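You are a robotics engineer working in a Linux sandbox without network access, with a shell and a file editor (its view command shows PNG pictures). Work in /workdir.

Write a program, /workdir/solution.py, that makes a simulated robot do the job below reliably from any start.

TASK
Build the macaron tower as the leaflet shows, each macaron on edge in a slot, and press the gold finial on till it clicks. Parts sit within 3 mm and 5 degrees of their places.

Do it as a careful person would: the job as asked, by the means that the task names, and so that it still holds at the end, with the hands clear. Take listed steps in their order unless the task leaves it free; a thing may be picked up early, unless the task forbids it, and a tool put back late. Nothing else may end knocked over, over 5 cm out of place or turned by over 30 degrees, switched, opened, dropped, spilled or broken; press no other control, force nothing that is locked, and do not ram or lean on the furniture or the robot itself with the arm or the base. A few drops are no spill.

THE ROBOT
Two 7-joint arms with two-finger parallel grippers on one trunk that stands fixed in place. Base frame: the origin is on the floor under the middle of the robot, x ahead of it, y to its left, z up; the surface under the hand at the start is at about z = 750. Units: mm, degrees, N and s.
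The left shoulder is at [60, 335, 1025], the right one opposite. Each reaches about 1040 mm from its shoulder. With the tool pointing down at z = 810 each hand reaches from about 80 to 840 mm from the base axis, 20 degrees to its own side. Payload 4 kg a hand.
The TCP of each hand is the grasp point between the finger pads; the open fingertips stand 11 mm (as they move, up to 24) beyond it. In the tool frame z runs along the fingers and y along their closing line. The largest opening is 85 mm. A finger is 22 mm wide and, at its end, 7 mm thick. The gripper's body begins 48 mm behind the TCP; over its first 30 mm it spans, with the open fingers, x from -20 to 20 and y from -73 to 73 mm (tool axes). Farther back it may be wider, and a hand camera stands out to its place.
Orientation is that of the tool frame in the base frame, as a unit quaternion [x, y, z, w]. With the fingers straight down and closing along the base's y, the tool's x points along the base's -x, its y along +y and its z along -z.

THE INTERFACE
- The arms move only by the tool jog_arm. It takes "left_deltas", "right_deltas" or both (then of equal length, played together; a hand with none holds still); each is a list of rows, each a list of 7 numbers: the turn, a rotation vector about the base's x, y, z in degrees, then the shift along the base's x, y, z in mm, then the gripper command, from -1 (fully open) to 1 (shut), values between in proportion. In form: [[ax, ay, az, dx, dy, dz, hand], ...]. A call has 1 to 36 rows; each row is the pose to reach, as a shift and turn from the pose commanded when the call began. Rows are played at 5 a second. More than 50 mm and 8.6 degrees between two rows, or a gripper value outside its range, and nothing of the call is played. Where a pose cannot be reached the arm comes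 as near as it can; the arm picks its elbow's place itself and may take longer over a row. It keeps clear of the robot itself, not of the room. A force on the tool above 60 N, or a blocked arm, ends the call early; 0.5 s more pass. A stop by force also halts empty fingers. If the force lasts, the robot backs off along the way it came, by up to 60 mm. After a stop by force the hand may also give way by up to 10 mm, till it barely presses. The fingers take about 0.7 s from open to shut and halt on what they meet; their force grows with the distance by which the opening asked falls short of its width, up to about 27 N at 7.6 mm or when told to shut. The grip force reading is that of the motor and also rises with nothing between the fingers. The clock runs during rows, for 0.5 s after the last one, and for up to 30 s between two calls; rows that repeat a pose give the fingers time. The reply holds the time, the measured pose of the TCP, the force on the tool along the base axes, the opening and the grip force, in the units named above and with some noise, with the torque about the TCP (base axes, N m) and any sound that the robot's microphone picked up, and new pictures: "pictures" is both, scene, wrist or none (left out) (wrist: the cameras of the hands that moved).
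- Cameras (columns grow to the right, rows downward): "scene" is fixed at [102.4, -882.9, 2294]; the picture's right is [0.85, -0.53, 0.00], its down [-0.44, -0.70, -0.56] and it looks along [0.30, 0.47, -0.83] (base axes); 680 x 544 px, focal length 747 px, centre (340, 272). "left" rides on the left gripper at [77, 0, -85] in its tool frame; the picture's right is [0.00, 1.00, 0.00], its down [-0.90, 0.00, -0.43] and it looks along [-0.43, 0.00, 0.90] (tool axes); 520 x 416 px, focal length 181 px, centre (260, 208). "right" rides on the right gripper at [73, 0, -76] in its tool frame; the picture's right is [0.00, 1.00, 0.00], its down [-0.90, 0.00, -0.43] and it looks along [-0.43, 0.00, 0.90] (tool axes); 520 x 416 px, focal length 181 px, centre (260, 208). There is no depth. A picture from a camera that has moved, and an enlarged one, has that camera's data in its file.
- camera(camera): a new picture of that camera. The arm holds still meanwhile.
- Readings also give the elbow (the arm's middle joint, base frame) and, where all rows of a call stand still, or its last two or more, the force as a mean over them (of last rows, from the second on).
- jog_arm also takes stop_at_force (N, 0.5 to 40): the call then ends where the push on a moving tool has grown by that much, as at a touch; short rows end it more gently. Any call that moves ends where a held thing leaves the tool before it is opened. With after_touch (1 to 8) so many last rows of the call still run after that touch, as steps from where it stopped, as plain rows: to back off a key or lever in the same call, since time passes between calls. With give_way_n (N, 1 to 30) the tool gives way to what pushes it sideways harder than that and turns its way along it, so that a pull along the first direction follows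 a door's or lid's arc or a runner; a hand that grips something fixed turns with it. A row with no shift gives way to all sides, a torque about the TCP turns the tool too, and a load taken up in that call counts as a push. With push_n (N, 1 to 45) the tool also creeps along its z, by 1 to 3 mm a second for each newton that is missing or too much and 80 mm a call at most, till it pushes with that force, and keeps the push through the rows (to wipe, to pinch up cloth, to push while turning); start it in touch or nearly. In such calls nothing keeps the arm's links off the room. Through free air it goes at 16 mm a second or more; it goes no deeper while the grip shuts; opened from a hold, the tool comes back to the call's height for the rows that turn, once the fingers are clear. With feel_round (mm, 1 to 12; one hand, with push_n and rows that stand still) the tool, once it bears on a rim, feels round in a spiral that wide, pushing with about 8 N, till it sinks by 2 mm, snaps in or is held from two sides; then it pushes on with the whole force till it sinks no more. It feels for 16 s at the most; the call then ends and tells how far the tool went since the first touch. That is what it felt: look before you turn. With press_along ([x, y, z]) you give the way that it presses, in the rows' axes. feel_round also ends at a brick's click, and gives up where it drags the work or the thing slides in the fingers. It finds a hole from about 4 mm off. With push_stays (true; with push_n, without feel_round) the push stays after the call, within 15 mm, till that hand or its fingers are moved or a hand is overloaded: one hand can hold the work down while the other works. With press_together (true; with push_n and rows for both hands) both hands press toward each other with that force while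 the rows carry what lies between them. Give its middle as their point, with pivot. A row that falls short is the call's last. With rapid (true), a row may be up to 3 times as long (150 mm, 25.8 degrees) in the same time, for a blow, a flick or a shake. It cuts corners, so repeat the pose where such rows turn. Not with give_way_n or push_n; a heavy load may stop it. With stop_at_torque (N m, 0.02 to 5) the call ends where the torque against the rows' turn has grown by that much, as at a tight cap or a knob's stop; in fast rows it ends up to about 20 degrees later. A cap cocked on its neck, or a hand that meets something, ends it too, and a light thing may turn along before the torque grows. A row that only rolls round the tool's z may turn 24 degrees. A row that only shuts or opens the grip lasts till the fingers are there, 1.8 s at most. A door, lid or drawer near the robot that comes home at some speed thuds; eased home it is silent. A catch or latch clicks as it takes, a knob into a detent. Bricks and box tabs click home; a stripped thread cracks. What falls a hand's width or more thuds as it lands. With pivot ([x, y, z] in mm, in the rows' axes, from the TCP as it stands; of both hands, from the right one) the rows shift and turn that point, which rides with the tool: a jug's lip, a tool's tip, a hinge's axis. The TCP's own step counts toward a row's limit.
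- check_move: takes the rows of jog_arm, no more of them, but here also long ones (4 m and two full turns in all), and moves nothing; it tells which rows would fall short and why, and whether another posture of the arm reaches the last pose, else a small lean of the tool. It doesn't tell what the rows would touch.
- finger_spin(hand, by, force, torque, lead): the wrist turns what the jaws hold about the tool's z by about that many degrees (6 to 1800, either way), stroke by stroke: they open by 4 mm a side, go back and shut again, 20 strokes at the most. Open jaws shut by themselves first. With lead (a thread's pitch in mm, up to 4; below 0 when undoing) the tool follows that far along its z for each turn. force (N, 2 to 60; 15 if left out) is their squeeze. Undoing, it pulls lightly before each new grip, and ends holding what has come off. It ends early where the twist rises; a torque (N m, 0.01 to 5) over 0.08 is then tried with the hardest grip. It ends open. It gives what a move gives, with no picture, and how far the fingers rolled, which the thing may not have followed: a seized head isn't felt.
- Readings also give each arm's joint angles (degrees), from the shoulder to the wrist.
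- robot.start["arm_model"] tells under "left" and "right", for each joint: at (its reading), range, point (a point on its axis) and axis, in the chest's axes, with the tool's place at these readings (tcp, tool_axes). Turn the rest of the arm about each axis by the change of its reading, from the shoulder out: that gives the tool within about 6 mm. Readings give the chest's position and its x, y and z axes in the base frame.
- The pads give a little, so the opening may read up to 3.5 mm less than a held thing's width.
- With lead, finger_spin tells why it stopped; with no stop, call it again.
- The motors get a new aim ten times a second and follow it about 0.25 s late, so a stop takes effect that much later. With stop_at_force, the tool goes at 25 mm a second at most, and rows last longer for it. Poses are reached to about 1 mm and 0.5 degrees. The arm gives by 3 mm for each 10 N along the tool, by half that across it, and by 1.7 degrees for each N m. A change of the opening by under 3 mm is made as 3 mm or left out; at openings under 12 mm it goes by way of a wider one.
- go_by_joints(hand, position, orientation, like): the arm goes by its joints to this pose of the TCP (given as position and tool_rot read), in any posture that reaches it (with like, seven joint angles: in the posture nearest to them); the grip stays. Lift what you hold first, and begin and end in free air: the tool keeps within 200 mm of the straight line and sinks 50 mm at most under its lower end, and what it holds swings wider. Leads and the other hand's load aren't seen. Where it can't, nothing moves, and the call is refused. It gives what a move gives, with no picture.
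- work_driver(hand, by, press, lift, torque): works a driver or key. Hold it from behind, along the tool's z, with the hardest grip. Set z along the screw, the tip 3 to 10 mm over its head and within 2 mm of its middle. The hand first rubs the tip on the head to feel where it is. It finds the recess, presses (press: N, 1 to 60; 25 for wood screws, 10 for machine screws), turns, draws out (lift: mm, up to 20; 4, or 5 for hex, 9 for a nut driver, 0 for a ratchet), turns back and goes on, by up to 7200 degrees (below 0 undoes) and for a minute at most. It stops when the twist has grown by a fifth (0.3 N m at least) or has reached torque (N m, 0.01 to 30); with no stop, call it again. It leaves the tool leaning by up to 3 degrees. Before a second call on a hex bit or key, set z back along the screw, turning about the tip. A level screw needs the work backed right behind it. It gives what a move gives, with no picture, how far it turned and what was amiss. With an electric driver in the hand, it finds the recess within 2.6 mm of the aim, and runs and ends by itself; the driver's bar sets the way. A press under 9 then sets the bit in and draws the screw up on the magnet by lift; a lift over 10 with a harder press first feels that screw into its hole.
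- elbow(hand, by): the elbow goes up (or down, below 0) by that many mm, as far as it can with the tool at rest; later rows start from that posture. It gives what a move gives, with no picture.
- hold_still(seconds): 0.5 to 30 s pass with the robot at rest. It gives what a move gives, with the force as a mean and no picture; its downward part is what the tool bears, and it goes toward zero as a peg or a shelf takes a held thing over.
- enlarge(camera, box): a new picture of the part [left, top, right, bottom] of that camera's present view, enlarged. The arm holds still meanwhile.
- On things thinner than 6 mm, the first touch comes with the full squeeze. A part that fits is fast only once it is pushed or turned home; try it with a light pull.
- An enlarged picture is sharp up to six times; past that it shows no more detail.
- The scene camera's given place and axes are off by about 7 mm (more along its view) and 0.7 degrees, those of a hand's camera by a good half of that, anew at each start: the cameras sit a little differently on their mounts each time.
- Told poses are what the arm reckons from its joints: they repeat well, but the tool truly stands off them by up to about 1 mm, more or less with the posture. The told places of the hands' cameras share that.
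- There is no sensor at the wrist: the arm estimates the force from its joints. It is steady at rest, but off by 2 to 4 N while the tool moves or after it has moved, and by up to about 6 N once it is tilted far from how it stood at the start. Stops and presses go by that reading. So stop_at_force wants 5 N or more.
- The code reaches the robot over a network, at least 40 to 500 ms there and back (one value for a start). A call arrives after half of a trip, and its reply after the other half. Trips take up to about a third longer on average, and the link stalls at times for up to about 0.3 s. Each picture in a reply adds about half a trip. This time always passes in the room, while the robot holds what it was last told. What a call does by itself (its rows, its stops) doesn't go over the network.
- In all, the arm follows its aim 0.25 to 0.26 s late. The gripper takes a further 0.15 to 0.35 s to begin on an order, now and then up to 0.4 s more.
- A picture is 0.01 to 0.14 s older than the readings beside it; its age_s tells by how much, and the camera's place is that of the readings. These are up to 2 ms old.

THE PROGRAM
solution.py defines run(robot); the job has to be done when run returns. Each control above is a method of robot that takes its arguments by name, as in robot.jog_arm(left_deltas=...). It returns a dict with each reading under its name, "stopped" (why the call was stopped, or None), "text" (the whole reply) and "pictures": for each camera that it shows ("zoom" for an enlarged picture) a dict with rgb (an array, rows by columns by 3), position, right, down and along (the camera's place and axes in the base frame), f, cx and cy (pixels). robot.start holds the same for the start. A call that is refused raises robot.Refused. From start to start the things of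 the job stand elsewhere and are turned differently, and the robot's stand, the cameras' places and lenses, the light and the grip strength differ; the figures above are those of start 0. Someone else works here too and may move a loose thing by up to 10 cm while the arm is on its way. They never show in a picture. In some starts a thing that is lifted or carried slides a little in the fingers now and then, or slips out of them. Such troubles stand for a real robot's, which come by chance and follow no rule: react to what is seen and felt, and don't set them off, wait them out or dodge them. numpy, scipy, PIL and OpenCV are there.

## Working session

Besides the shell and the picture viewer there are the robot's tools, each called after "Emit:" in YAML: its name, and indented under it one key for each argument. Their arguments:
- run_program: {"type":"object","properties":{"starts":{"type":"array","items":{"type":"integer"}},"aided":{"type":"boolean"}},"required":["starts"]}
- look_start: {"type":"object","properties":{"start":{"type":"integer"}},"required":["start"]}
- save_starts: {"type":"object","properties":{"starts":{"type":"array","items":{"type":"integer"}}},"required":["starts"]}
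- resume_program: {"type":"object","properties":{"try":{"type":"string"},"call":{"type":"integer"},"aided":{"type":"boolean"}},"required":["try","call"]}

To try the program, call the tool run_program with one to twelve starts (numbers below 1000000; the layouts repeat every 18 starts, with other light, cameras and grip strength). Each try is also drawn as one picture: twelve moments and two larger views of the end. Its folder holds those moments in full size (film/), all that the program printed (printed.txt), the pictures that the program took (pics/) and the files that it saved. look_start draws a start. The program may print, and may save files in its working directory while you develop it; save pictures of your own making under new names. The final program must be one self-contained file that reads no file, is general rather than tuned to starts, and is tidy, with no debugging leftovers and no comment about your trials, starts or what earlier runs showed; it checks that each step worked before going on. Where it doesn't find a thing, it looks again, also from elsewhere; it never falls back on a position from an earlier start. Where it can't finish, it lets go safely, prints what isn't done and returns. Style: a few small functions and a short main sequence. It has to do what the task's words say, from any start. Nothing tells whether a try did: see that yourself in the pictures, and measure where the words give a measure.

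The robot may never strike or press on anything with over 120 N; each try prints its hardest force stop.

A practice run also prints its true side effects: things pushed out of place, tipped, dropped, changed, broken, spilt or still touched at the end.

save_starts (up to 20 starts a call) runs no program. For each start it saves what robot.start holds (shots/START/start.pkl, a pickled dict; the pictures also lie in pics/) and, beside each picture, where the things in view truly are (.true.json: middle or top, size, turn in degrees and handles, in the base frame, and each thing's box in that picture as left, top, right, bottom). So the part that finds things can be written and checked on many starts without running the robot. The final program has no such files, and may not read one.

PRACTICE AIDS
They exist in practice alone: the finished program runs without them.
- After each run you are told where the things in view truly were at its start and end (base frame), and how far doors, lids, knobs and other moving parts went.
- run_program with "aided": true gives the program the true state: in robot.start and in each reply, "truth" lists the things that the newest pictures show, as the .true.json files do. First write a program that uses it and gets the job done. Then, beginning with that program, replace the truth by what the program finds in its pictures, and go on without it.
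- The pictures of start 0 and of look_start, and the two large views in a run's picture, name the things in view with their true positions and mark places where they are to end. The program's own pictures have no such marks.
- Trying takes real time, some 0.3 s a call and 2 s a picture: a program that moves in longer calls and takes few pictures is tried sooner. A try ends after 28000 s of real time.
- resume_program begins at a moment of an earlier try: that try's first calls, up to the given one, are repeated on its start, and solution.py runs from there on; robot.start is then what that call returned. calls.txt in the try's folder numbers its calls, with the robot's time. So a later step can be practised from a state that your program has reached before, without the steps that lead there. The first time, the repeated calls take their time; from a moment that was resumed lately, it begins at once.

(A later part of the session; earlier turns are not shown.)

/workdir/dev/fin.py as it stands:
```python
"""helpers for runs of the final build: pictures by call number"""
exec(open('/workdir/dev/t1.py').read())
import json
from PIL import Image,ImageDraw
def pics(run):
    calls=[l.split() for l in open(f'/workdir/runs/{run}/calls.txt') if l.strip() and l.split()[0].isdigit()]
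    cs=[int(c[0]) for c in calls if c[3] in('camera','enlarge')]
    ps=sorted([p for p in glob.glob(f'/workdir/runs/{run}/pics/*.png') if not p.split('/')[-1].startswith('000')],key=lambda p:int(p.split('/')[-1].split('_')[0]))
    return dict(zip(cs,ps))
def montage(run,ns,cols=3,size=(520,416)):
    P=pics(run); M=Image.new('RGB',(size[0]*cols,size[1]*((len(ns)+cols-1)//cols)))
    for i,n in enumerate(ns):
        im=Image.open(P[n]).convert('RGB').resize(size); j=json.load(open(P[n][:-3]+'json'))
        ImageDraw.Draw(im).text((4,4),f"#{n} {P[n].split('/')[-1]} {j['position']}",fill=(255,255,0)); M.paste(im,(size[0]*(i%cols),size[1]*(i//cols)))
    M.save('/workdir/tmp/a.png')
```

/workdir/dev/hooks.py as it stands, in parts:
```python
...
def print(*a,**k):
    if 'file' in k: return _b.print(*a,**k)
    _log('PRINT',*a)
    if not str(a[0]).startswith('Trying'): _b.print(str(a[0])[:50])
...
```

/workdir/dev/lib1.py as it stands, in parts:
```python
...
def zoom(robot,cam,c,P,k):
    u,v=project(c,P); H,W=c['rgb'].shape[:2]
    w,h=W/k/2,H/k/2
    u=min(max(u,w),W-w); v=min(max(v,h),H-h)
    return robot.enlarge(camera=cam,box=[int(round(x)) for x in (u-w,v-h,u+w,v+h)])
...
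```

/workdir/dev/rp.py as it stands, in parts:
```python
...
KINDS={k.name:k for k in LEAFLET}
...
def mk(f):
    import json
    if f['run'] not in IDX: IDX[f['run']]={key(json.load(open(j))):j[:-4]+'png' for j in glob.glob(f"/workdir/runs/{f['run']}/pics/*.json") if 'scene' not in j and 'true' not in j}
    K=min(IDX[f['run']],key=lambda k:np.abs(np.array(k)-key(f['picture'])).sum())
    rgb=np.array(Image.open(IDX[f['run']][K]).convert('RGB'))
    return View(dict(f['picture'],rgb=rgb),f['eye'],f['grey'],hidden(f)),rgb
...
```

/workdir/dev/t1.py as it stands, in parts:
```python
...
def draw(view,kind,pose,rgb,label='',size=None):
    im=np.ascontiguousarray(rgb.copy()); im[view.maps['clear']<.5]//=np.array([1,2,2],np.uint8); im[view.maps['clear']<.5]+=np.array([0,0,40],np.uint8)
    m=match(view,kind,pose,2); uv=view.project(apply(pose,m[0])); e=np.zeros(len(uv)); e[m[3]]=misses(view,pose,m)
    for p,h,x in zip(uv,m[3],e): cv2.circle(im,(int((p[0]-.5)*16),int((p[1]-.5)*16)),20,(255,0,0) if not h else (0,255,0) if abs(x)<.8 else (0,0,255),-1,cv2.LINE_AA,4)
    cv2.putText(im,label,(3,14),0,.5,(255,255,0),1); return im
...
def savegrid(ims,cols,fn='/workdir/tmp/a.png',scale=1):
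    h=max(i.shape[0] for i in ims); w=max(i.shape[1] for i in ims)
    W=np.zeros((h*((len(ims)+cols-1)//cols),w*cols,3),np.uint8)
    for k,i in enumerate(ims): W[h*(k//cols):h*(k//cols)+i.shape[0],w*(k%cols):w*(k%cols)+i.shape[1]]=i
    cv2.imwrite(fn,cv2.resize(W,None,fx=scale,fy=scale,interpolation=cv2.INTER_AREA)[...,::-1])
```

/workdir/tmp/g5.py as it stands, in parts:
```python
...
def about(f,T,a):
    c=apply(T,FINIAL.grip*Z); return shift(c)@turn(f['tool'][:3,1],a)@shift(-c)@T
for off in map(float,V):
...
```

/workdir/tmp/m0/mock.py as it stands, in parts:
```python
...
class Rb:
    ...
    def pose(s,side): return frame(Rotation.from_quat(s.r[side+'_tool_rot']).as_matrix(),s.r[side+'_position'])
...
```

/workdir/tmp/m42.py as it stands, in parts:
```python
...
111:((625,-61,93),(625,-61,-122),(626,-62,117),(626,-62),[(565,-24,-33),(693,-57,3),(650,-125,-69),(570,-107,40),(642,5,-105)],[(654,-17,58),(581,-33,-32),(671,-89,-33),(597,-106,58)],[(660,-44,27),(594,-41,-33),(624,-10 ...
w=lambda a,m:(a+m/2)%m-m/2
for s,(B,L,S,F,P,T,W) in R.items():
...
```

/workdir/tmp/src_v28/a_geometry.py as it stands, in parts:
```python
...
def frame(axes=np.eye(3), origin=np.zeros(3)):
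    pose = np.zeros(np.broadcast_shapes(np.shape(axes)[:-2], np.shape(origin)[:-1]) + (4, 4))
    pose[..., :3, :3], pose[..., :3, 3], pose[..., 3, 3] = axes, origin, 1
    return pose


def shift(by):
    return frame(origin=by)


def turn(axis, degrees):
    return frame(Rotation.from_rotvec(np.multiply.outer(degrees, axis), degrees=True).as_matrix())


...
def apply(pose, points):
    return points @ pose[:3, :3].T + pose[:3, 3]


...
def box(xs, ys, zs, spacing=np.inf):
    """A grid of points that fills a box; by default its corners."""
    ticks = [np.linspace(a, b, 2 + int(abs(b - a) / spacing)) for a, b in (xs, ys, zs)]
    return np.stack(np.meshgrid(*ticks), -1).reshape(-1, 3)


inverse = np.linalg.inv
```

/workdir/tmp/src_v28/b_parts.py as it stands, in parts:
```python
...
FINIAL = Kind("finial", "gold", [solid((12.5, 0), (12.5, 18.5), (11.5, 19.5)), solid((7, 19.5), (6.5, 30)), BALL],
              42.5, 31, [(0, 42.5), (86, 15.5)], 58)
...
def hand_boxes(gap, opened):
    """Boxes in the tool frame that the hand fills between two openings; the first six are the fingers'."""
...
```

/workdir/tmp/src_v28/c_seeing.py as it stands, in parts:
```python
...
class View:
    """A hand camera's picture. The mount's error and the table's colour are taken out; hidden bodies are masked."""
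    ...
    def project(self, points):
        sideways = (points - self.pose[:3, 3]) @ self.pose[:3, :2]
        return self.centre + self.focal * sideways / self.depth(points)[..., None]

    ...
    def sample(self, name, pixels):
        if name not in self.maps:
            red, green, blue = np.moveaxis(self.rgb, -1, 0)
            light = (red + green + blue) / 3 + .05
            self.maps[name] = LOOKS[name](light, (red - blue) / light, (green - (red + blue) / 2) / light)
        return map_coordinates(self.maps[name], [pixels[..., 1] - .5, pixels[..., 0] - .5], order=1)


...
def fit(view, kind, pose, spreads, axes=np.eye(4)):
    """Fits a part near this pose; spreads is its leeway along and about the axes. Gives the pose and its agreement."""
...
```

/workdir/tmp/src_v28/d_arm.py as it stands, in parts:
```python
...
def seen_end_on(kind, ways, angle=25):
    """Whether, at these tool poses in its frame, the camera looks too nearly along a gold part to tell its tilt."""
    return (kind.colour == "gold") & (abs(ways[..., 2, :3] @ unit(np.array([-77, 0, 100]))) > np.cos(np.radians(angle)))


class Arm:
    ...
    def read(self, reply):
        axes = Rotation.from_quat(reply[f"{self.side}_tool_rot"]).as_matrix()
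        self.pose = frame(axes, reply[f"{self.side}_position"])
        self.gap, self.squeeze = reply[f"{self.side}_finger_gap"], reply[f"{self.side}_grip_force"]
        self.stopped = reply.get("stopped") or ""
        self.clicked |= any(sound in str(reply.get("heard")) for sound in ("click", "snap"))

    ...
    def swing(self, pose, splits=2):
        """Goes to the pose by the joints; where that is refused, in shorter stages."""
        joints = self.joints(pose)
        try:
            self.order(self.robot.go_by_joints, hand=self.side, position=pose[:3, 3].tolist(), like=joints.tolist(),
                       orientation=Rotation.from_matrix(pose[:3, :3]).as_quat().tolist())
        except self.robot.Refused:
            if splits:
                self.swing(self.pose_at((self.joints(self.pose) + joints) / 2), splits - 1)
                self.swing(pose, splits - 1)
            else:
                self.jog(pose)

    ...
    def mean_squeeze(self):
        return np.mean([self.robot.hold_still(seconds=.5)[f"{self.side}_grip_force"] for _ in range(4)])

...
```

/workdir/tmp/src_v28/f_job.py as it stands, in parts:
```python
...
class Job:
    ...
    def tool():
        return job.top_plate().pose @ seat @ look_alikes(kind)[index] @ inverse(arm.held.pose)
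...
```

```bash
cd /workdir && python3 dev/full.py 053 && cat > tmp/m53.py <<'E'
import numpy as np
R={540:((640,-13,-80),(640,-14,-80),(641,-13,-79),(641,-13),[(570,-25,10)],[],[(653,24,70),(667,-42,-49),(603,-20,11)]),
541:((510,-61,-98),(510,-61,-8),(510,-61,144),(510,-61),[(480,-126,64),(497,7,-78),(560,-109,-43),(440,-52,-8)],[(503,-116,82),(455,-53,-8),(517,-9,-98),(563,-69,-7)],[(535,-28,54),(527,-99,-65),(469,-58,-6)]),
542:((690,49,-176),(690,49,-14),(690,50,135),(690,50),[(734,-4,-50)],[(704,103,76),(639,63,-14),(676,-4,76)],[(651,61,-15),(700,13,-75),(719,79,45)]),
543:((625,-61,93),(624,-61,-122),(624,-61,119),(624,-61),[(566,-24,-32),(693,-57,3),(642,6,-105),(569,-106,39),(650,-126,-69)],[(596,-106,59),(668,-89,-32),(579,-33,-32),(652,-17,58)],[(659,-43,29),(592,-41,-32),(624,-100,89)]),
544:((574,-3,-100),(575,-4,-99),(575,-3,20),(575,-3),[(505,9,-9),(541,-65,62),(623,-52,-47),(564,66,-82)],[(521,5,-9),(567,-56,81)],[(536,4,-10),(589,-42,-70),(602,28,50)]),
545:((649,1,-86),(649,1,94),(650,2,34),(650,2),[(707,-36,-32),(579,-4,3),(632,-66,76)],[(596,-2,4),(701,5,4),(654,-54,94)],[(667,37,64),(673,-32,-56),(611,-1,4)]),
546:((654,44,-91),(655,44,90),(655,44,-90),(655,44),[(631,-21,71),(584,45,-1),(709,2,-37)],[(654,-11,90),(602,44,0)],[(675,77,60),(676,8,-60),(617,44,0)]),
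547:((612,-49,-89),(613,-49,-87),(613,-49,-89),(613,-49),[(593,-116,73),(542,-50,1)],[(560,-51,3)],[(575,-49,0),(634,-85,-58),(634,-14,60)]),
548:((701,37,82),(701,36,-62),(701,37,177),(701,37),[(640,6,28),(652,85,-44),(733,99,64)],[(748,62,28),(675,82,-62),(654,11,28)],[(734,15,-32),(702,76,87),(664,18,27)]),
549:((595,-15,88),(596,-16,-146),(596,-16,64),(596,-16),[(540,29,-38),(615,-83,105),(620,49,-110),(537,-55,34),(666,-18,-2)],[(642,15,34),(566,28,-56),(626,-62,-55),(551,-46,34)],[(633,-34,-26),(593,25,-86),(564,-37,34)]),
550:((722,45,-94),(723,45,-94),(724,45,-92),(724,45),[(653,49,-4),(696,-21,68),(704,112,-75),(782,84,32),(775,1,-39)],[(668,49,-4),(727,99,-94),(719,-9,85)],[(683,47,-2),(741,10,-62),(746,80,58)]),
551:((696,36,-92),(697,37,-92),(698,37,29),(698,37),[(627,38,-2),(671,-28,70),(750,-6,-38),(753,74,34),(677,102,-74)],[(694,-19,88),(750,35,-3),(699,92,-92),(641,39,-2)],[(656,37,-2),(715,2,-61),(719,71,59)]),
552:((662,-8,102),(663,-8,-114),(663,-9,-113),(663,-9),[(599,19,-24),(616,-60,48),(669,60,-96),(729,6,12)],[(614,13,-24),(685,40,66)],[(668,-48,97),(626,6,-23),(694,13,37)]),
553:((723,44,-94),(724,44,-94),(725,45,148),(725,45),[(777,-1,-39),(697,-22,68),(707,111,-76),(783,82,34),(655,48,-4)],[(720,-11,86),(778,40,-4),(728,99,86),(671,48,-4)],[(684,47,-2),(744,8,-62),(746,80,58)]),
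554:((689,98,-92),(689,98,-92),(690,99,150),(690,99),[(668,166,-73),(745,137,34),(619,100,-1)],[(692,151,-92),(634,100,-2)],[(652,99,0),(710,62,-60),(711,133,62)]),
555:((604,-4,-89),(605,-4,-90),(606,-4,-89),(606,-4),[(533,-6,1),(583,-70,73),(660,-44,-35)],[(660,-5,1),(551,-5,0),(605,-57,90)],[(624,30,61),(626,-37,-59),(567,-5,1)]),
556:((634,98,-179),(635,98,73),(635,98,-108),(635,98),[(633,169,-89),(568,118,-17),(677,42,-53),(595,42,55),(702,121,19)],[(650,149,73),(583,114,-17),(687,81,-17),(619,48,73)],[(644,59,-78),(598,110,-18),(664,125,41)]),
557:((620,-69,-97),(620,-69,-95),(620,-69,-95),(620,-69),[(607,-2,-79),(590,-134,65),(552,-61,-7),(680,-36,29)],[(675,-75,-4),(625,-17,-95),(568,-64,-5),(615,-123,85)],[(644,-35,55),(636,-104,-65),(581,-66,-5)]),
20018:((690,49,-176),(691,49,-15),(692,49,137),(692,49),[(654,-9,58),(622,66,-14),(686,118,-87)],[(704,102,75),(640,63,-15),(677,-5,75)],[(653,57,-12),(704,12,-73),(718,78,48)]),
31029:((604,-4,-89),(605,-4,-88),(605,-4,-88),(605,-4),[(535,-6,1),(583,-71,72)],[(551,-7,3)],[(567,-5,2),(626,-37,-59),(624,32,62)]),
42040:((722,45,-94),(723,45,-94),(723,46,-92),(723,46),[(776,0,-39),(781,83,32),(706,112,-76),(695,-21,68),(653,49,-4)],[(719,-9,86),(727,100,-94),(668,50,-4)],[(746,81,58),(742,12,-62),(682,47,-2)]),
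53051:((649,1,-86),(650,0,93),(651,1,36),(651,1),[(708,-35,-32),(579,-4,4)],[(653,-52,93),(597,-2,3)],[(667,36,66),(673,-31,-54),(612,-4,6)]),
64062:((640,-13,-80),(640,-14,-80),(640,-13,-80),(640,-13),[(701,-44,-26),(629,-83,81),(571,-25,10)],[(648,-66,100),(588,-23,9)],[(653,26,70),(667,-45,-50),(602,-19,10)]),
75073:((723,44,-94),(723,44,-94),(724,45,148),(724,45),[(777,0,-40),(783,82,32),(707,111,-76),(696,-22,68),(655,48,-4)],[(719,-9,86),(727,99,-94),(668,48,-4)],[(683,47,-1),(742,11,-62),(745,79,58)])}
s=open('/workdir/tmp/m42.py').read(); exec(s[s.index('w=lambda'):])
E
python3 tmp/m53.py
```

```text
540 macaron vs own slot 1.4  vs base 2.4  turn 1 | tiers off axis [np.float64(1.0), np.float64(1.0)] turn 0.0 1.0
541 macaron vs own slot 2.2  vs base 2.9  turn 3 | tiers off axis [np.float64(0.0), np.float64(0.0)] turn 0.0 2.0
542 macaron vs own slot 1.9  vs base 2.7  turn 1 | tiers off axis [np.float64(0.0), np.float64(1.0)] turn 0.0 -1.0
543 macaron vs own slot 2.4  vs base 2.7  turn 2 | tiers off axis [np.float64(1.0), np.float64(1.0)] turn 1.0 2.0
544 macaron vs own slot 1.4  vs base 2.4  turn 1 | tiers off axis [np.float64(1.4), np.float64(1.0)] turn 1.0 0.0
545 macaron vs own slot 1.9  vs base 2.1  turn 1 | tiers off axis [np.float64(0.0), np.float64(1.4)] turn 0.0 0.0
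546 macaron vs own slot 2.0  vs base 3.1  turn 1 | tiers off axis [np.float64(1.0), np.float64(1.0)] turn 1.0 1.0
547 macaron vs own slot 2.1  vs base 3.1  turn 2 | tiers off axis [np.float64(1.0), np.float64(1.0)] turn 2.0 0.0
548 macaron vs own slot 2.0  vs base 2.8  turn 1 | tiers off axis [np.float64(1.0), np.float64(0.0)] turn 0.0 -1.0
549 macaron vs own slot 2.1  vs base 2.5  turn 1 | tiers off axis [np.float64(1.4), np.float64(1.4)] turn 0.0 0.0
550 macaron vs own slot 2.0  vs base 2.5  turn 2 | tiers off axis [np.float64(1.0), np.float64(2.0)] turn 0.0 2.0
551 macaron vs own slot 2.4  vs base 2.3  turn 1 | tiers off axis [np.float64(1.4), np.float64(2.2)] turn 0.0 1.0
552 macaron vs own slot 2.3  vs base 2.5  turn 1 | tiers off axis [np.float64(1.0), np.float64(1.4)] turn 0.0 1.0
553 macaron vs own slot 2.0  vs base 3.5  turn 2 | tiers off axis [np.float64(1.0), np.float64(2.2)] turn 0.0 2.0
554 macaron vs own slot 2.4  vs base 3.0  turn 4 | tiers off axis [np.float64(0.0), np.float64(1.4)] turn 0.0 2.0
555 macaron vs own slot 1.7  vs base 3.0  turn 1 | tiers off axis [np.float64(1.0), np.float64(2.0)] turn -1.0 0.0
556 macaron vs own slot 1.8  vs base 2.3  turn 2 | tiers off axis [np.float64(1.0), np.float64(1.0)] turn 0.0 -1.0
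557 macaron vs own slot 1.8  vs base 2.2  turn 3 | tiers off axis [np.float64(0.0), np.float64(0.0)] turn 2.0 2.0
20018 macaron vs own slot 1.8  vs base 3.3  turn 2 | tiers off axis [np.float64(1.0), np.float64(2.0)] turn -1.0 1.0
31029 macaron vs own slot 2.0  vs base 3.0  turn 2 | tiers off axis [np.float64(1.0), np.float64(1.0)] turn 1.0 1.0
42040 macaron vs own slot 2.1  vs base 3.8  turn 2 | tiers off axis [np.float64(1.0), np.float64(1.4)] turn 0.0 2.0
53051 macaron vs own slot 1.9  vs base 3.6  turn 2 | tiers off axis [np.float64(1.4), np.float64(2.0)] turn -1.0 2.0
64062 macaron vs own slot 1.9  vs base 1.9  turn 1 | tiers off axis [np.float64(1.0), np.float64(0.0)] turn 0.0 0.0
75073 macaron vs own slot 2.0  vs base 3.3  turn 3 | tiers off axis [np.float64(0.0), np.float64(1.4)] turn 0.0 2.0
```

View /workdir/tmp/full.png

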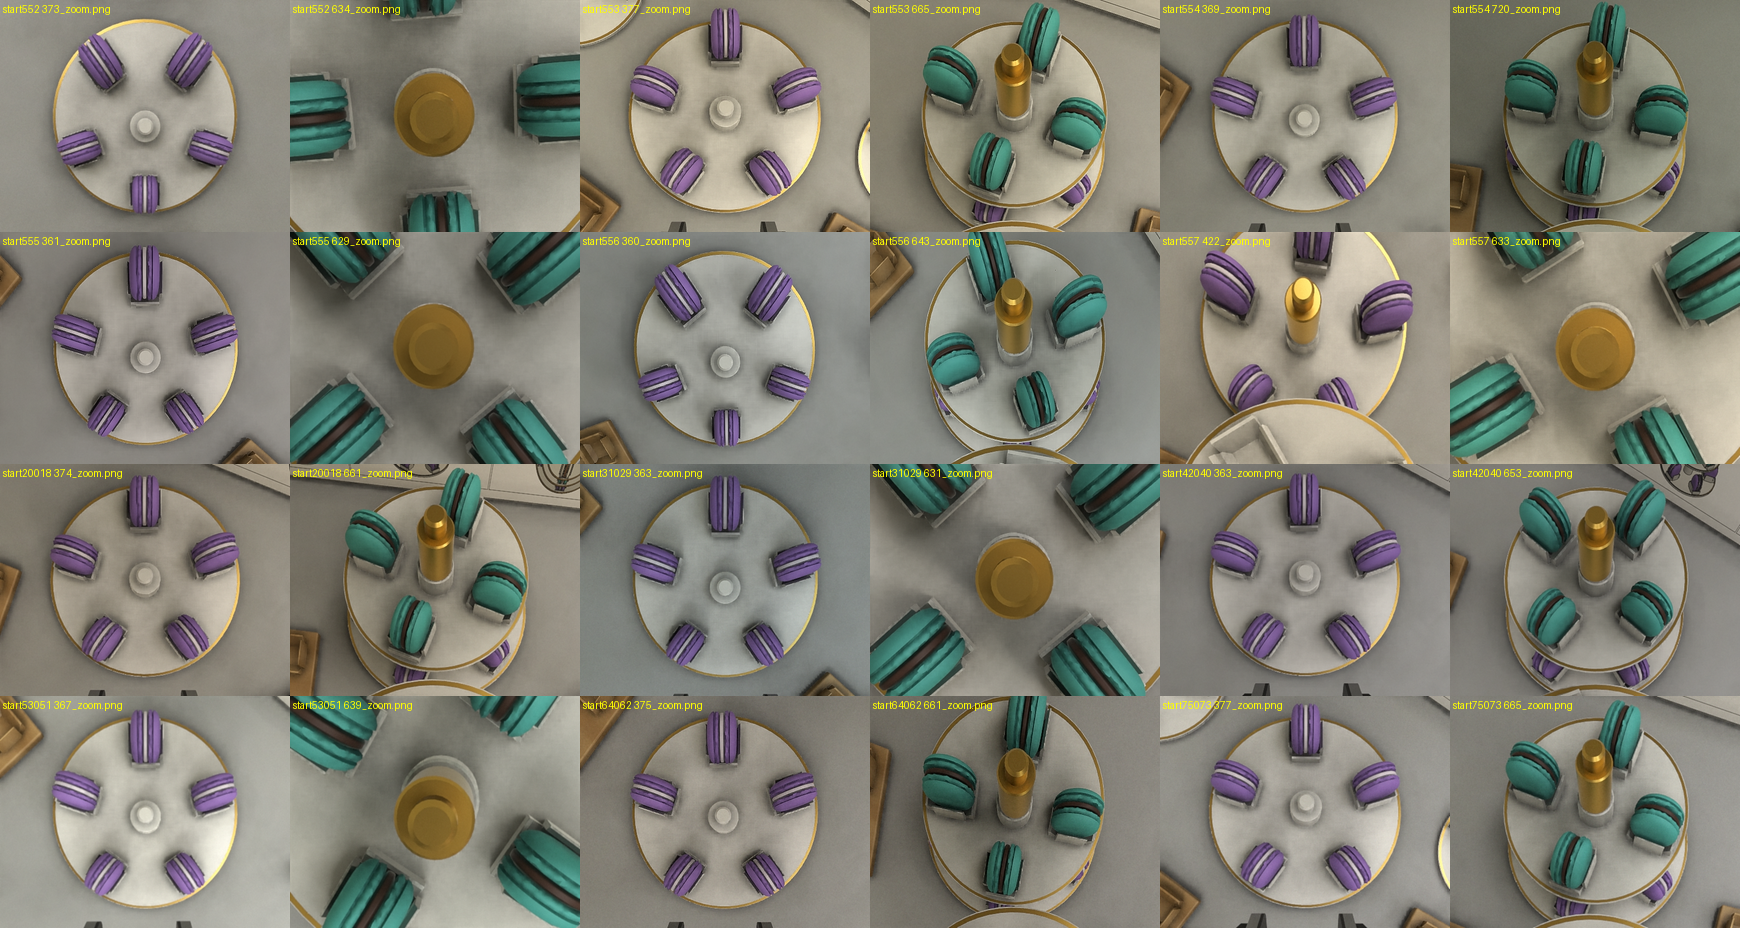

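```bash
cd /workdir && awk '$1>765' runs/053_start552/calls.txt | awk '{printf "%s:%s ", $1,$4}' | sed 's/go_by_joints/GO/g; s/jog_arm/j/g; s/camera/CAM/g; s/enlarge/z/g; s/hold_still/h/g' | fold -w 200; echo; python3 -c "
exec(open('dev/fin.py').read())
P=pics('053_start552')
ns=[n for n in P if n>760 and 'zoom' in P[n] and (n-1) in P and 'zoom' not in P[n-1]][-16:]
print(ns)
montage('053_start552',ns,cols=6,size=(290,232))
"
```

```text
766:j 767:j 768:j 769:j 770:j 771:CAM 772:z 773:j 774:j 775:j 776:CAM 777:z 778:CAM 779:z 780:j 781:j 782:CAM 783:z 784:j 785:j 786:CAM 787:z 788:j 789:j 790:j 791:CAM 792:z 793:GO 794:CAM 795:z 796:C
AM 797:z 798:z 799:z 800:z 801:GO 802:GO 803:CAM 804:z 805:GO 806:CAM 807:GO 808:GO 809:CAM 810:GO 811:CAM 812:GO 813:GO 814:j 815:CAM 816:z 817:j 818:GO 819:j 820:j 821:CAM 822:z 823:j 824:j 825:j 82
6:j 827:j 828:CAM 829:z 830:j 831:j 832:j 833:CAM 834:z 835:CAM 836:z 837:j 838:j 839:CAM 840:z 841:j 842:j 843:CAM 844:z 845:j 846:j 847:j 848:CAM 849:z 850:j 851:GO 852:j 853:j 854:GO 855:j 856:j 85
7:j 858:j 859:j 860:j 861:j 862:GO 863:j 
[777, 779, 783, 787, 792, 795, 797, 804, 816, 822, 829, 834, 836, 840, 844, 849]
```

View /workdir/tmp/a.png

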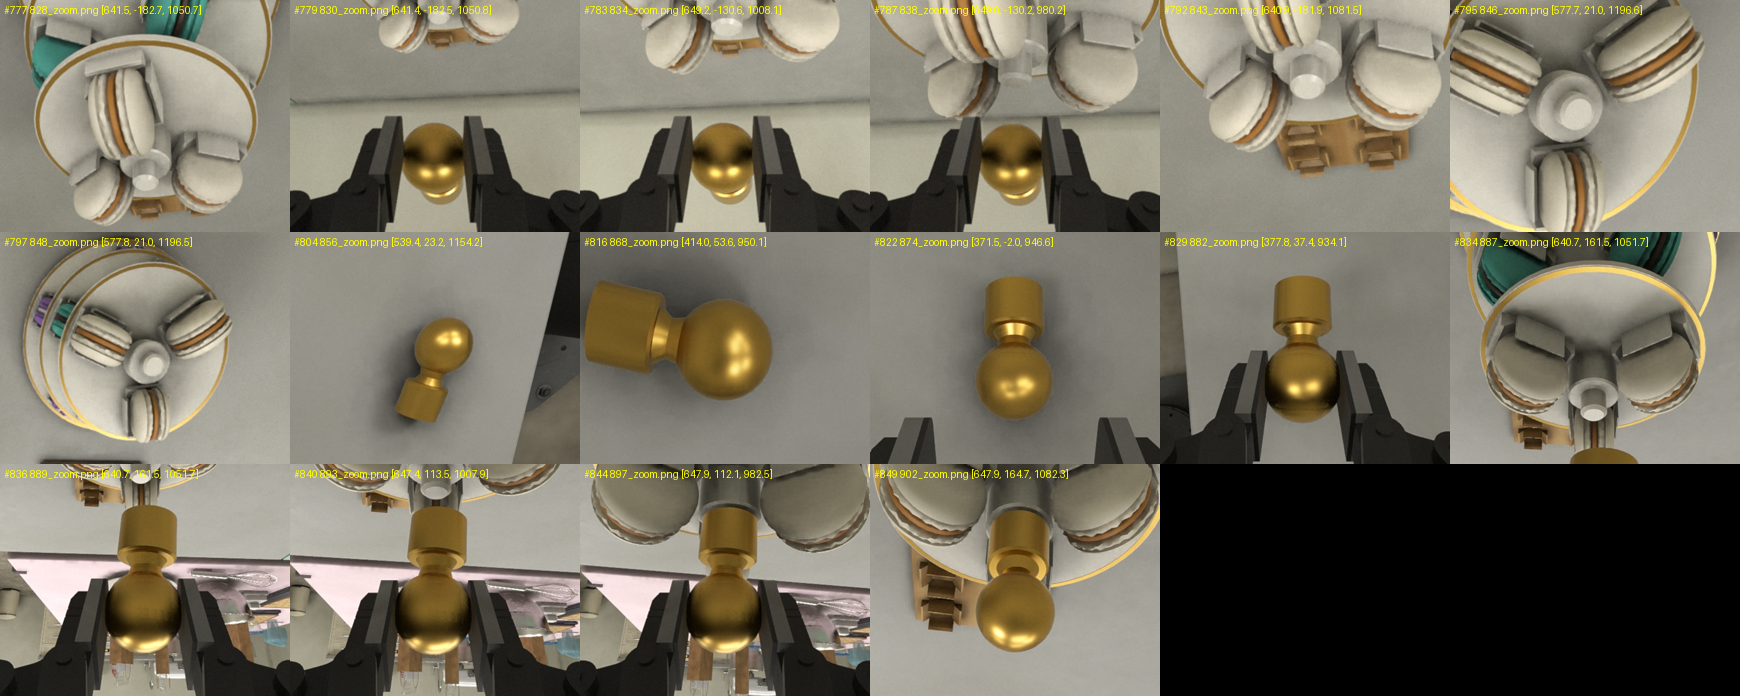

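```bash
cd /workdir && cat dev/t1.py | head -30; python3 -c "
exec(open('dev/fin.py').read())
P=pics('053_start552')
ns=[n for n in P if 735<n<780][-12:]
print(ns)
montage('053_start552',ns,cols=6,size=(290,232))
"; awk '$1>735 && $1<790' runs/053_start552/calls.txt | awk '{printf "%s:%s:%s ", $1,$2,$4}' | sed 's/go_by_joints/GO/g; s/jog_arm/j/g; s/camera/CAM/g; s/enlarge/z/g; s/hold_still/h/g'; cat runs/053_start552/pics/830_zoom.json
```

```text
import sys,pickle,glob
import numpy as np, cv2
for f in sorted(glob.glob('/workdir/src/[a-c]_*.py')): exec(compile(open(f).read(),f,'exec'))
np.set_printoptions(suppress=True,precision=2,linewidth=200)
def draw(view,kind,pose,rgb,label='',size=None):
    im=np.ascontiguousarray(rgb.copy()); im[view.maps['clear']<.5]//=np.array([1,2,2],np.uint8); im[view.maps['clear']<.5]+=np.array([0,0,40],np.uint8)
    m=match(view,kind,pose,2); uv=view.project(apply(pose,m[0])); e=np.zeros(len(uv)); e[m[3]]=misses(view,pose,m)
    for p,h,x in zip(uv,m[3],e): cv2.circle(im,(int((p[0]-.5)*16),int((p[1]-.5)*16)),20,(255,0,0) if not h else (0,255,0) if abs(x)<.8 else (0,0,255),-1,cv2.LINE_AA,4)
    cv2.putText(im,label,(3,14),0,.5,(255,255,0),1); return im
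import os
if os.path.exists("/workdir/tmp/a.png"): os.remove("/workdir/tmp/a.png")
def savegrid(ims,cols,fn='/workdir/tmp/a.png',scale=1):
    h=max(i.shape[0] for i in ims); w=max(i.shape[1] for i in ims)
    W=np.zeros((h*((len(ims)+cols-1)//cols),w*cols,3),np.uint8)
    for k,i in enumerate(ims): W[h*(k//cols):h*(k//cols)+i.shape[0],w*(k%cols):w*(k%cols)+i.shape[1]]=i
    cv2.imwrite(fn,cv2.resize(W,None,fx=scale,fy=scale,interpolation=cv2.INTER_AREA)[...,::-1])
[749, 750, 754, 755, 764, 765, 771, 772, 776, 777, 778, 779]
736:783.3:z 737:783.5:CAM 738:783.6:z 739:789.1:GO 740:791.3:j 741:792.7:j 742:792.8:CAM 743:792.9:z 744:794.1:j 745:795.7:j 746:798.3:j 747:800.2:j 748:801.7:j 749:801.8:CAM 750:801.9:z 751:803.4:j 752:809.2:j 753:810.3:j 754:810.3:CAM 755:810.5:z 756:813.0:j 757:815.5:j 758:816.9:j 759:818.5:j 760:820.9:j 761:831.1:GO 762:833.5:j 763:835.0:j 764:835.0:CAM 765:835.3:z 766:836.5:j 767:838.2:j 768:840.8:j 769:843.1:j 770:845.3:j 771:845.3:CAM 772:845.5:z 773:846.7:j 774:848.0:j 775:852.0:j 776:852.1:CAM 777:852.1:z 778:852.3:CAM 779:852.4:z 780:853.8:j 781:854.7:j 782:854.8:CAM 783:854.9:z 784:856.2:j 785:858.7:j 786:858.8:CAM 787:858.9:z 788:860.3:j 789:861.9:j {"position": [641.4, -182.5, 1050.8], "right": [-0.9901, 0.1402, -0.0064], "down": [0.0522, 0.4105, 0.9103], "along": [0.1301, 0.9011, -0.4137], "f": 557.1, "cx": 269.2, "cy": 141.7, "age_s": 0.042}
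```

View /workdir/tmp/a.png

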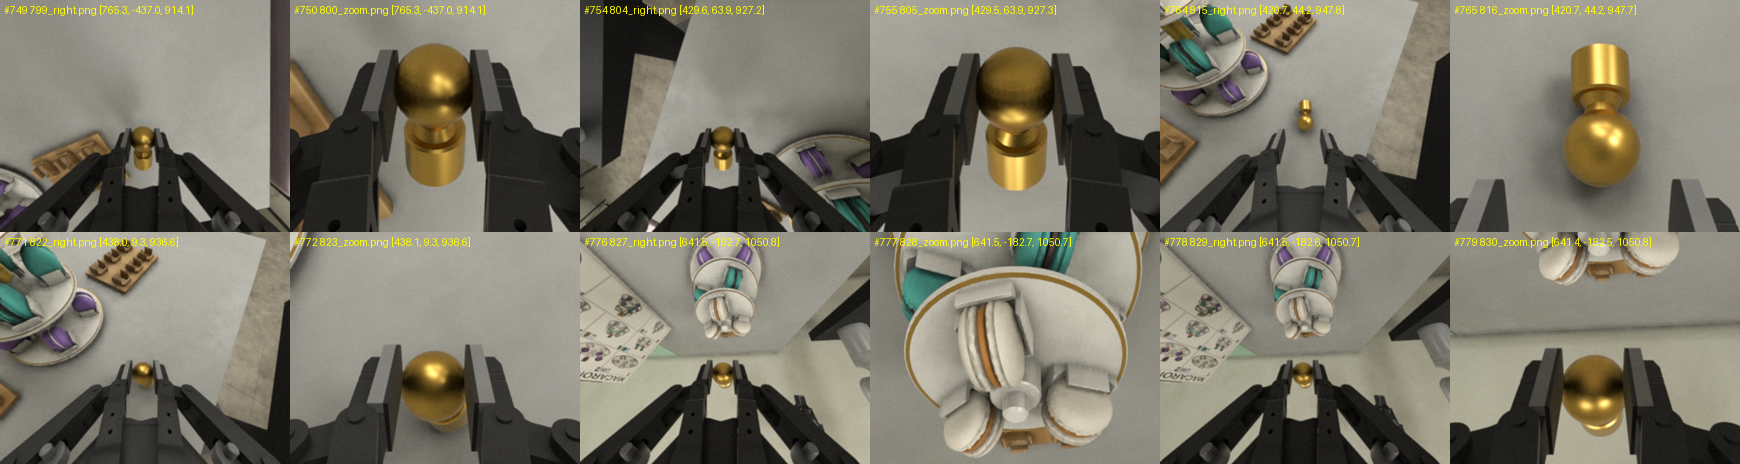

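```bash
cd /workdir && cat > tmp/fs.py <<'E'
import glob,re,collections
for name in 'finial','column','macaron','tier':
    H=collections.Counter(); low=[]
    for f in sorted(glob.glob('runs/03[5-9]*/log.txt')+glob.glob('runs/04*/log.txt')+glob.glob('runs/051*/log.txt')):
        L=open(f).read().split('\n')
        for i,l in enumerate(L):
            m=re.search(r'FIT check_grip (\S+) (\d+) d \[(.*?)\] (.*?) \[',l)
            if m and name in m.group(4):
                s=float(m.group(1)); gone=any('slipped' in x for x in L[i+1:i+3])
                if not gone:
                    H[int(s*10)]+=1
                    if s<.55 and name in('finial','column'): low.append(f[5:-8]+' '+re.sub(' +',' ',l)[:170])
    print(name,sorted(H.items())); print(*low[:14],sep='\n')
E
python3 tmp/fs.py
```

```text
finial [(6, 3), (7, 18), (8, 92), (9, 221), (10, 7)]

column [(3, 7), (4, 6), (5, 21), (6, 40), (7, 68), (8, 202), (9, 86), (10, 6)]
035_start58 660s #561 FIT check_grip 0.54 46 d [-0.3 0.2 1.3 0.1 0.4 0. ] column [738.5 281.5 820.5] tilt 0.3 az -159 | err [-0.5 0.5 -1.5] tyaw -176.0 ttilt 0
035_start60 600s #536 FIT check_grip 0.48 56 d [-0.7 0.5 1.2 -0.7 0.8 0.3] column [ 384.4 -332.1 820.4] tilt 1.1 az 129 | err [-1.6 -0.1 -0.6] tyaw -60.0 ttilt 0
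035_start60 611s #546 FIT check_grip 0.38 56 d [ 0.1 0.4 1.4 -0.6 1.8 0.3] column [655.2 44.2 901. ] tilt 1.9 az 65 | err [ 1.2 1.2 -1. ] tyaw -144.0 ttilt 0
035_start64 652s #533 FIT check_grip 0.43 61 d [-1.6 -0.5 0.8 0.2 -1.3 -0.1] column [716.4 19. 968.9] tilt 1.6 az -112 | err [ 0.4 -1. 0.9] tyaw 74.0 ttilt 0
037_start69 629s #507 FIT check_grip 0.45 42 d [-1. -0.3 0.8 0.3 0.8 0. ] column [560.1 31.8 958.3] tilt 0.7 az 171 | err [ 0.1 -0.2 -0.7] tyaw 27.0 ttilt 0
037_start73 386s #319 FIT check_grip 0.53 53 d [-0.5 0.5 0.8 -0.4 1.6 0. ] column [510.4 -62.6 838. ] tilt 1.6 az 179 | err [ 1.4 -0.6 -1. ] tyaw -35.0 ttilt 1
037_start75 588s #509 FIT check_grip 0.50 46 d [ 0. 0.3 -0. -0.3 0.3 -0. ] column [509.1 100.9 821.6] tilt 0.5 az -144 | err [-0.9 -0.1 -0.4] tyaw 44.0 ttilt 0
037_start75 603s #525 FIT check_grip 0.49 43 d [ 1.9 0.3 1.2 -0.5 -0.1 -0. ] column [627.3 -59.5 900.8] tilt 0.3 az 118 | err [1.3 1.5 1.8] tyaw -5.0 ttilt 0
037_start75 609s #531 FIT check_grip 0.33 43 d [ 1.7 0.3 1.2 -0.4 -0.2 -0. ] column [626.4 -59.7 901.2] tilt 0.2 az 63 | err [1.4 1.3 2.2] tyaw -5.0 ttilt 0
037_start75 622s #543 FIT check_grip 0.30 43 d [ 1.8 0.2 1.1 -0.5 0. -0. ] column [627.3 -60.6 902.5] tilt 0.5 az 159 | err [1.3 1.4 2.5] tyaw -5.0 ttilt 0
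038_start81 418s #314 FIT check_grip 0.35 43 d [-0.3 0.3 0.5 -0.2 0.1 -0. ] column [686.3 385.8 821.8] tilt 0.2 az 125 | err [-0.7 0.8 -0.2] tyaw -25.0 ttilt 0
038_start81 428s #324 FIT check_grip 0.43 44 d [ 0.3 0.3 0.8 -0.4 0.7 -0. ] column [594.7 -15.8 837.9] tilt 0.4 az 92 | err [-0.3 0.2 -1.1] tyaw -74.0 ttilt 0
038_start85 340s #321 FIT check_grip 0.36 56 d [-1.1 -0.4 -0.2 0.4 -0.3 -0.1] column [721.2 43.9 838.5] tilt 0.3 az 13 | err [-0.8 -0.1 0.5] tyaw 68.0 ttilt 1
039_start91 367s #312 FIT check_grip 0.54 52 d [-0.5 0.5 0.7 -0.3 0.9 0. ] column [469.8 126.5 821.2] tilt 0.9 az 145 | err [-0.2 0.5 -0.8] tyaw -66.0 ttilt 0
macaron [(4, 4), (5, 2), (6, 21), (7, 316), (8, 2096), (9, 40)]

tier [(1, 1), (7, 6), (8, 150), (9, 258), (10, 2)]
```

```bash
cd /workdir && cat > tmp/sw.py <<'E'
exec(open('/workdir/dev/fin.py').read())
P=pics('053_start552')
mount=frame(Rotation.from_matrix(np.c_[[0,1,0],[-.9,0,-.43],[-.43,0,.9]]).as_matrix(),np.array([73,0,-76.]))
def load(n):
    j=json.load(open(P[n][:-3]+'json')); j['rgb']=np.array(Image.open(P[n]).convert('RGB')); return j
grey=np.median(load(771)['rgb'][50:200,300:400].reshape(-1,3),0).astype(np.float32)
ims=[]
for n in 772,779,783,787,755:
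    pic=load(n); v=View(pic,np.eye(4),grey,[]); tool=v.pose@inverse(mount)
    hidden=[apply(tool,box(*s)) for s in hand_boxes(30,30)[:6]]+[apply(tool,box((-40,24),(-45,45),(-75,-45)))]
    v=View(pic,np.eye(4),grey,hidden); res=[]
    for a in range(0,360,20):
        g=tool@shift([0,0,13])@turn(Y,a)@shift(-FINIAL.grip*Z)
        p,s=fit(v,FINIAL,g,(3,2,3,1,8,1),tool); res.append((s,a,p))
    print(n,' '.join(f'{a}:{s:.2f}' for s,a,p in res))
    s,a,p=max(res,key=lambda r:r[0]); ims.append(draw(v,FINIAL,p,pic['rgb'],f'{n} {a} {s:.2f} endon {seen_end_on(FINIAL,inverse(p)@tool)}'))
savegrid(ims,5,scale=.6)
E
python3 tmp/sw.py
```

```text
772 0:0.30 20:0.30 40:0.30 60:0.33 80:0.30 100:0.34 120:0.38 140:0.38 160:0.21 180:0.27 200:0.23 220:0.20 240:0.16 260:0.14 280:0.14 300:0.14 320:0.07 340:0.20Traceback (most recent call last):
  File "/workdir/tmp/sw.py", line 16, in <module>
    s,a,p=max(res,key=lambda r:r[0]); ims.append(draw(v,FINIAL,p,pic['rgb'],f'{n} {a} {s:.2f} endon {seen_end_on(FINIAL,inverse(p)@tool)}'))
                                                                                                     ^^^^^^^^^^^
NameError: name 'seen_end_on' is not defined
```

View /workdir/tmp/a.png

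```text
The path /workdir/tmp/a.png does not exist. Please provide a valid path.
```

```bash
cd /workdir && sed -i "s/ endon {seen_end_on(FINIAL,inverse(p)@tool)}//" tmp/sw.py && python3 - <<'E'
s=open('/workdir/tmp/sw.py').read()
s=s.replace("    for a in range(0,360,20):","""    gs=[fit(v,FINIAL,tool@shift([x,y,z])@turn(Y,a)@shift(-FINIAL.grip*Z),(3,3,3,1,8,1),tool) for x in(-6,0,6) for y in(-4,0,4) for z in(6,14) for a in (140,100,60)]
    c=apply(inverse(tool)@max(gs,key=lambda g:g[1])[0],FINIAL.grip*Z); print(c)
    for a in range(0,360,20):""").replace("shift([0,0,13])","shift(c)").replace("(3,2,3,1,8,1)","IN_HAND")
open('/workdir/tmp/sw.py','w').write(s)
E
python3 tmp/sw.py
```

```text
[ 3.57 -6.55  4.96]
772 0:0.30 20:0.30 40:0.37 60:0.44 80:0.46 100:0.50 120:0.42 140:0.46 160:0.32 180:0.23 200:0.21 220:0.16 240:0.18 260:0.15 280:0.15 300:0.19 320:0.23 340:0.27
[ 3.89 -6.99  4.76]
779 0:0.37 20:0.40 40:0.47 60:0.53 80:0.53 100:0.50 120:0.43 140:0.52 160:0.42 180:0.32 200:0.31 220:0.36 240:0.28 260:0.27 280:0.26 300:0.16 320:0.03 340:0.27
[ 3.77 -7.11  4.66]
783 0:0.30 20:0.33 40:0.37 60:0.50 80:0.52 100:0.50 120:0.36 140:0.46 160:0.40 180:0.26 200:0.32 220:0.34 240:0.26 260:0.28 280:0.22 300:0.18 320:0.10 340:0.27
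[ 3.87 -7.02  4.78]
787 0:0.30 20:0.37 40:0.40 60:0.53 80:0.55 100:0.44 120:0.36 140:0.48 160:0.40 180:0.39 200:0.32 220:0.24 240:0.25 260:0.22 280:0.22 300:0.26 320:0.20 340:0.27
[-3.39 -2.87 18.59]
755 0:0.47 20:0.35 40:0.28 60:0.90 80:0.86 100:0.85 120:0.58 140:0.85 160:0.45 180:0.34 200:0.32 220:0.34 240:0.31 260:0.32 280:0.36 300:0.36 320:0.30 340:0.61
```

View /workdir/tmp/a.png

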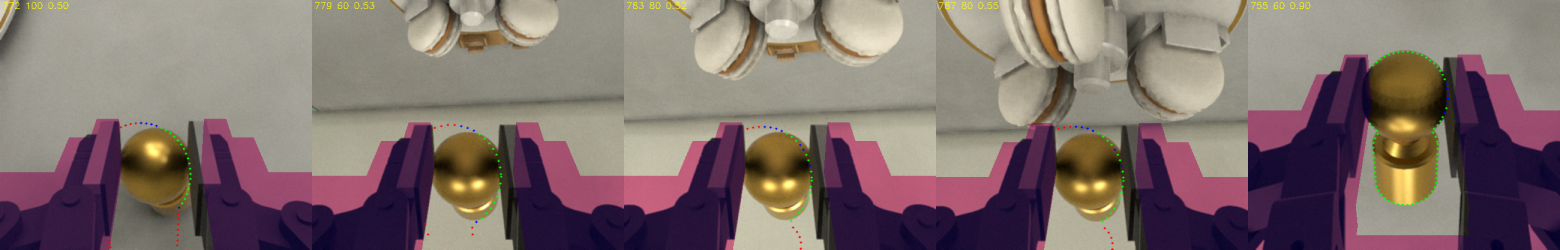

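```bash
cd /workdir && sed -n 1,30p dev/inhand.py | cut -c1-220; echo ....; sed -n 1,25p dev/rp.py | cut -c1-260
```

```text
import sys; sys.argv=sys.argv[:1]+[]; 
import glob,pickle,numpy as np
inv=np.linalg.inv
for d in sorted(glob.glob('/workdir/runs/03[015]*')):
    F=pickle.load(open(d+'/fits.pkl','rb')); out=[]; prev=None; n=0
    for f in F:
        if f['who']=='see': prev=None
        if f['who']!='check_grip' or not f['true']: continue
        T=f['tool']; c=(inv(T)@np.r_[f['true']['centre'],1])[:3]
        z={'large tier':14.4,'small tier':14.4,'column':26.5,'finial':29}.get(f['kind'],0)
        g=(inv(T)@f['guess']@np.r_[0,0,z,1])[:3]
        if np.linalg.norm(c-g)>30: prev=None; continue
        ref=g if prev is None else prev
        dd=T[:3,:3]@(c-ref)
        if np.linalg.norm(dd)>(2.8 if prev is None else 1.9): out.append(f"#{f['n']}{'*' if prev is None else ''} {f['kind'][:4]} {np.round(dd).astype(int).tolist()}".replace(', ',','))
        prev=c
    print(d.split('/')[-1],' | '.join(out))
....
exec(open('/workdir/dev/t1.py').read())
from PIL import Image
KINDS={k.name:k for k in LEAFLET}
def load(run): 
    F=pickle.load(open(f'/workdir/runs/{run}/fits.pkl','rb'))
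    for f in F: f['run']=run
    return F
def hidden(f):
    h=[apply(f['tool'],box(*s)) for s in hand_boxes(f['gap'],f['gap'])[:6]]+[apply(f['tool'],box((-40,24),(-45,45),(-75,-45)))]
    if f['held'] and f['masked']: h+=[apply(f['tool']@f['held'][1],b) for b in KINDS[f['held'][0]].solids]
    return h
IDX={}
def key(c): return tuple(np.r_[c['position'],c['cx'],c['cy'],c['f']])
def mk(f):
    import json
    if f['run'] not in IDX: IDX[f['run']]={key(json.load(open(j))):j[:-4]+'png' for j in glob.glob(f"/workdir/runs/{f['run']}/pics/*.json") if 'scene' not in j and 'true' not in j}
    K=min(IDX[f['run']],key=lambda k:np.abs(np.array(k)-key(f['picture'])).sum())
    rgb=np.array(Image.open(IDX[f['run']][K]).convert('RGB'))
    return View(dict(f['picture'],rgb=rgb),f['eye'],f['grey'],hidden(f)),rgb
def show(fs,cols=3,scale=1,refit=False,maps=None):
    ims=[]
    for f in fs:
        v,rgb=mk(f); k=KINDS[f['kind']]; T,s=fit(v,k,f['guess'],f['spreads'],f['axes']) if refit else (f['pose'],f['share'])
        ims.append(draw(v,k,T,rgb,f"{f['run'][4:]} #{f['n']} {f['who']} {s:.2f}"))
        if maps: ims.append(np.dstack([np.uint8(np.clip(v.maps[k.colour],0,1)*255)]*3))
```

```bash
cd /workdir && cat > tmp/fill.py <<'E'
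exec(open('/workdir/dev/rp.py').read().split('def show')[0])
import collections
def fill(v,k,p,look):
    px=v.project(apply(p,box((-6,6),(-6,6),(4,16),3)))
    c=v.sample('clear',px)>.5
    return (v.sample(look,px)[c].mean() if c.any() else np.nan), c.mean()
rows=collections.defaultdict(list)
for d in sorted(glob.glob('/workdir/runs/03[5-9]*')+glob.glob('/workdir/runs/04*')+glob.glob('/workdir/runs/051*')):
    run=d.split('/')[-1]
    if not os.path.exists(d+'/fits.pkl') or not glob.glob(d+'/pics/*zoom.png'): continue
    for f in load(run):
        if f['who']=='check_grip' and f['kind'] in('finial','column') and f['share']>.25:
            v,rgb=mk(f); k=KINDS[f['kind']]
            rows[f['kind']].append((fill(v,k,f['pose'],'gilt')[0],fill(v,k,f['pose'],'gold')[0],fill(v,k,f['pose'],'gold')[1],f['share'],run,f['n']))
for k,r in rows.items():
    a=np.array([x[:3] for x in r]); print(k,len(r),'gilt',np.nanpercentile(a[:,0],[0,1,5,50]),'gold',np.nanpercentile(a[:,1],[0,1,5,50]),'clear',np.percentile(a[:,2],[0,1,5,50]))
    for x in sorted(r,key=lambda x:x[1])[:5]: print('  ',np.array(x[:4]),*x[4:])
E
time python3 tmp/fill.py
```

```text
column 436 gilt [0.83 0.94 0.98 1.  ] gold [0.57 0.93 0.98 1.  ] clear [1. 1. 1. 1.]
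   [0.83 0.57 1.   0.84] 051_start6 708
   [0.83 0.59 1.   0.61] 051_start6 714
   [0.83 0.83 1.   0.55] 039_start97 600
   [0.95 0.87 1.   0.84] 038_start82 615
   [0.97 0.92 1.   0.57] 035_start65 345
finial 342 gilt [0.81 0.85 0.92 0.98] gold [0.56 0.62 0.87 0.94] clear [0.97 0.99 1.   1.  ]
   [0.82 0.56 1.   0.98] 049_start9 797
   [0.84 0.6  1.   0.94] 049_start9 804
   [0.84 0.61 1.   0.94] 041_start99 834
   [0.85 0.62 1.   0.98] 041_start99 827
   [0.81 0.63 1.   0.91] 035_start63 688
real	0m26.837s
user	0m14.176s
sys	0m1.380s
```

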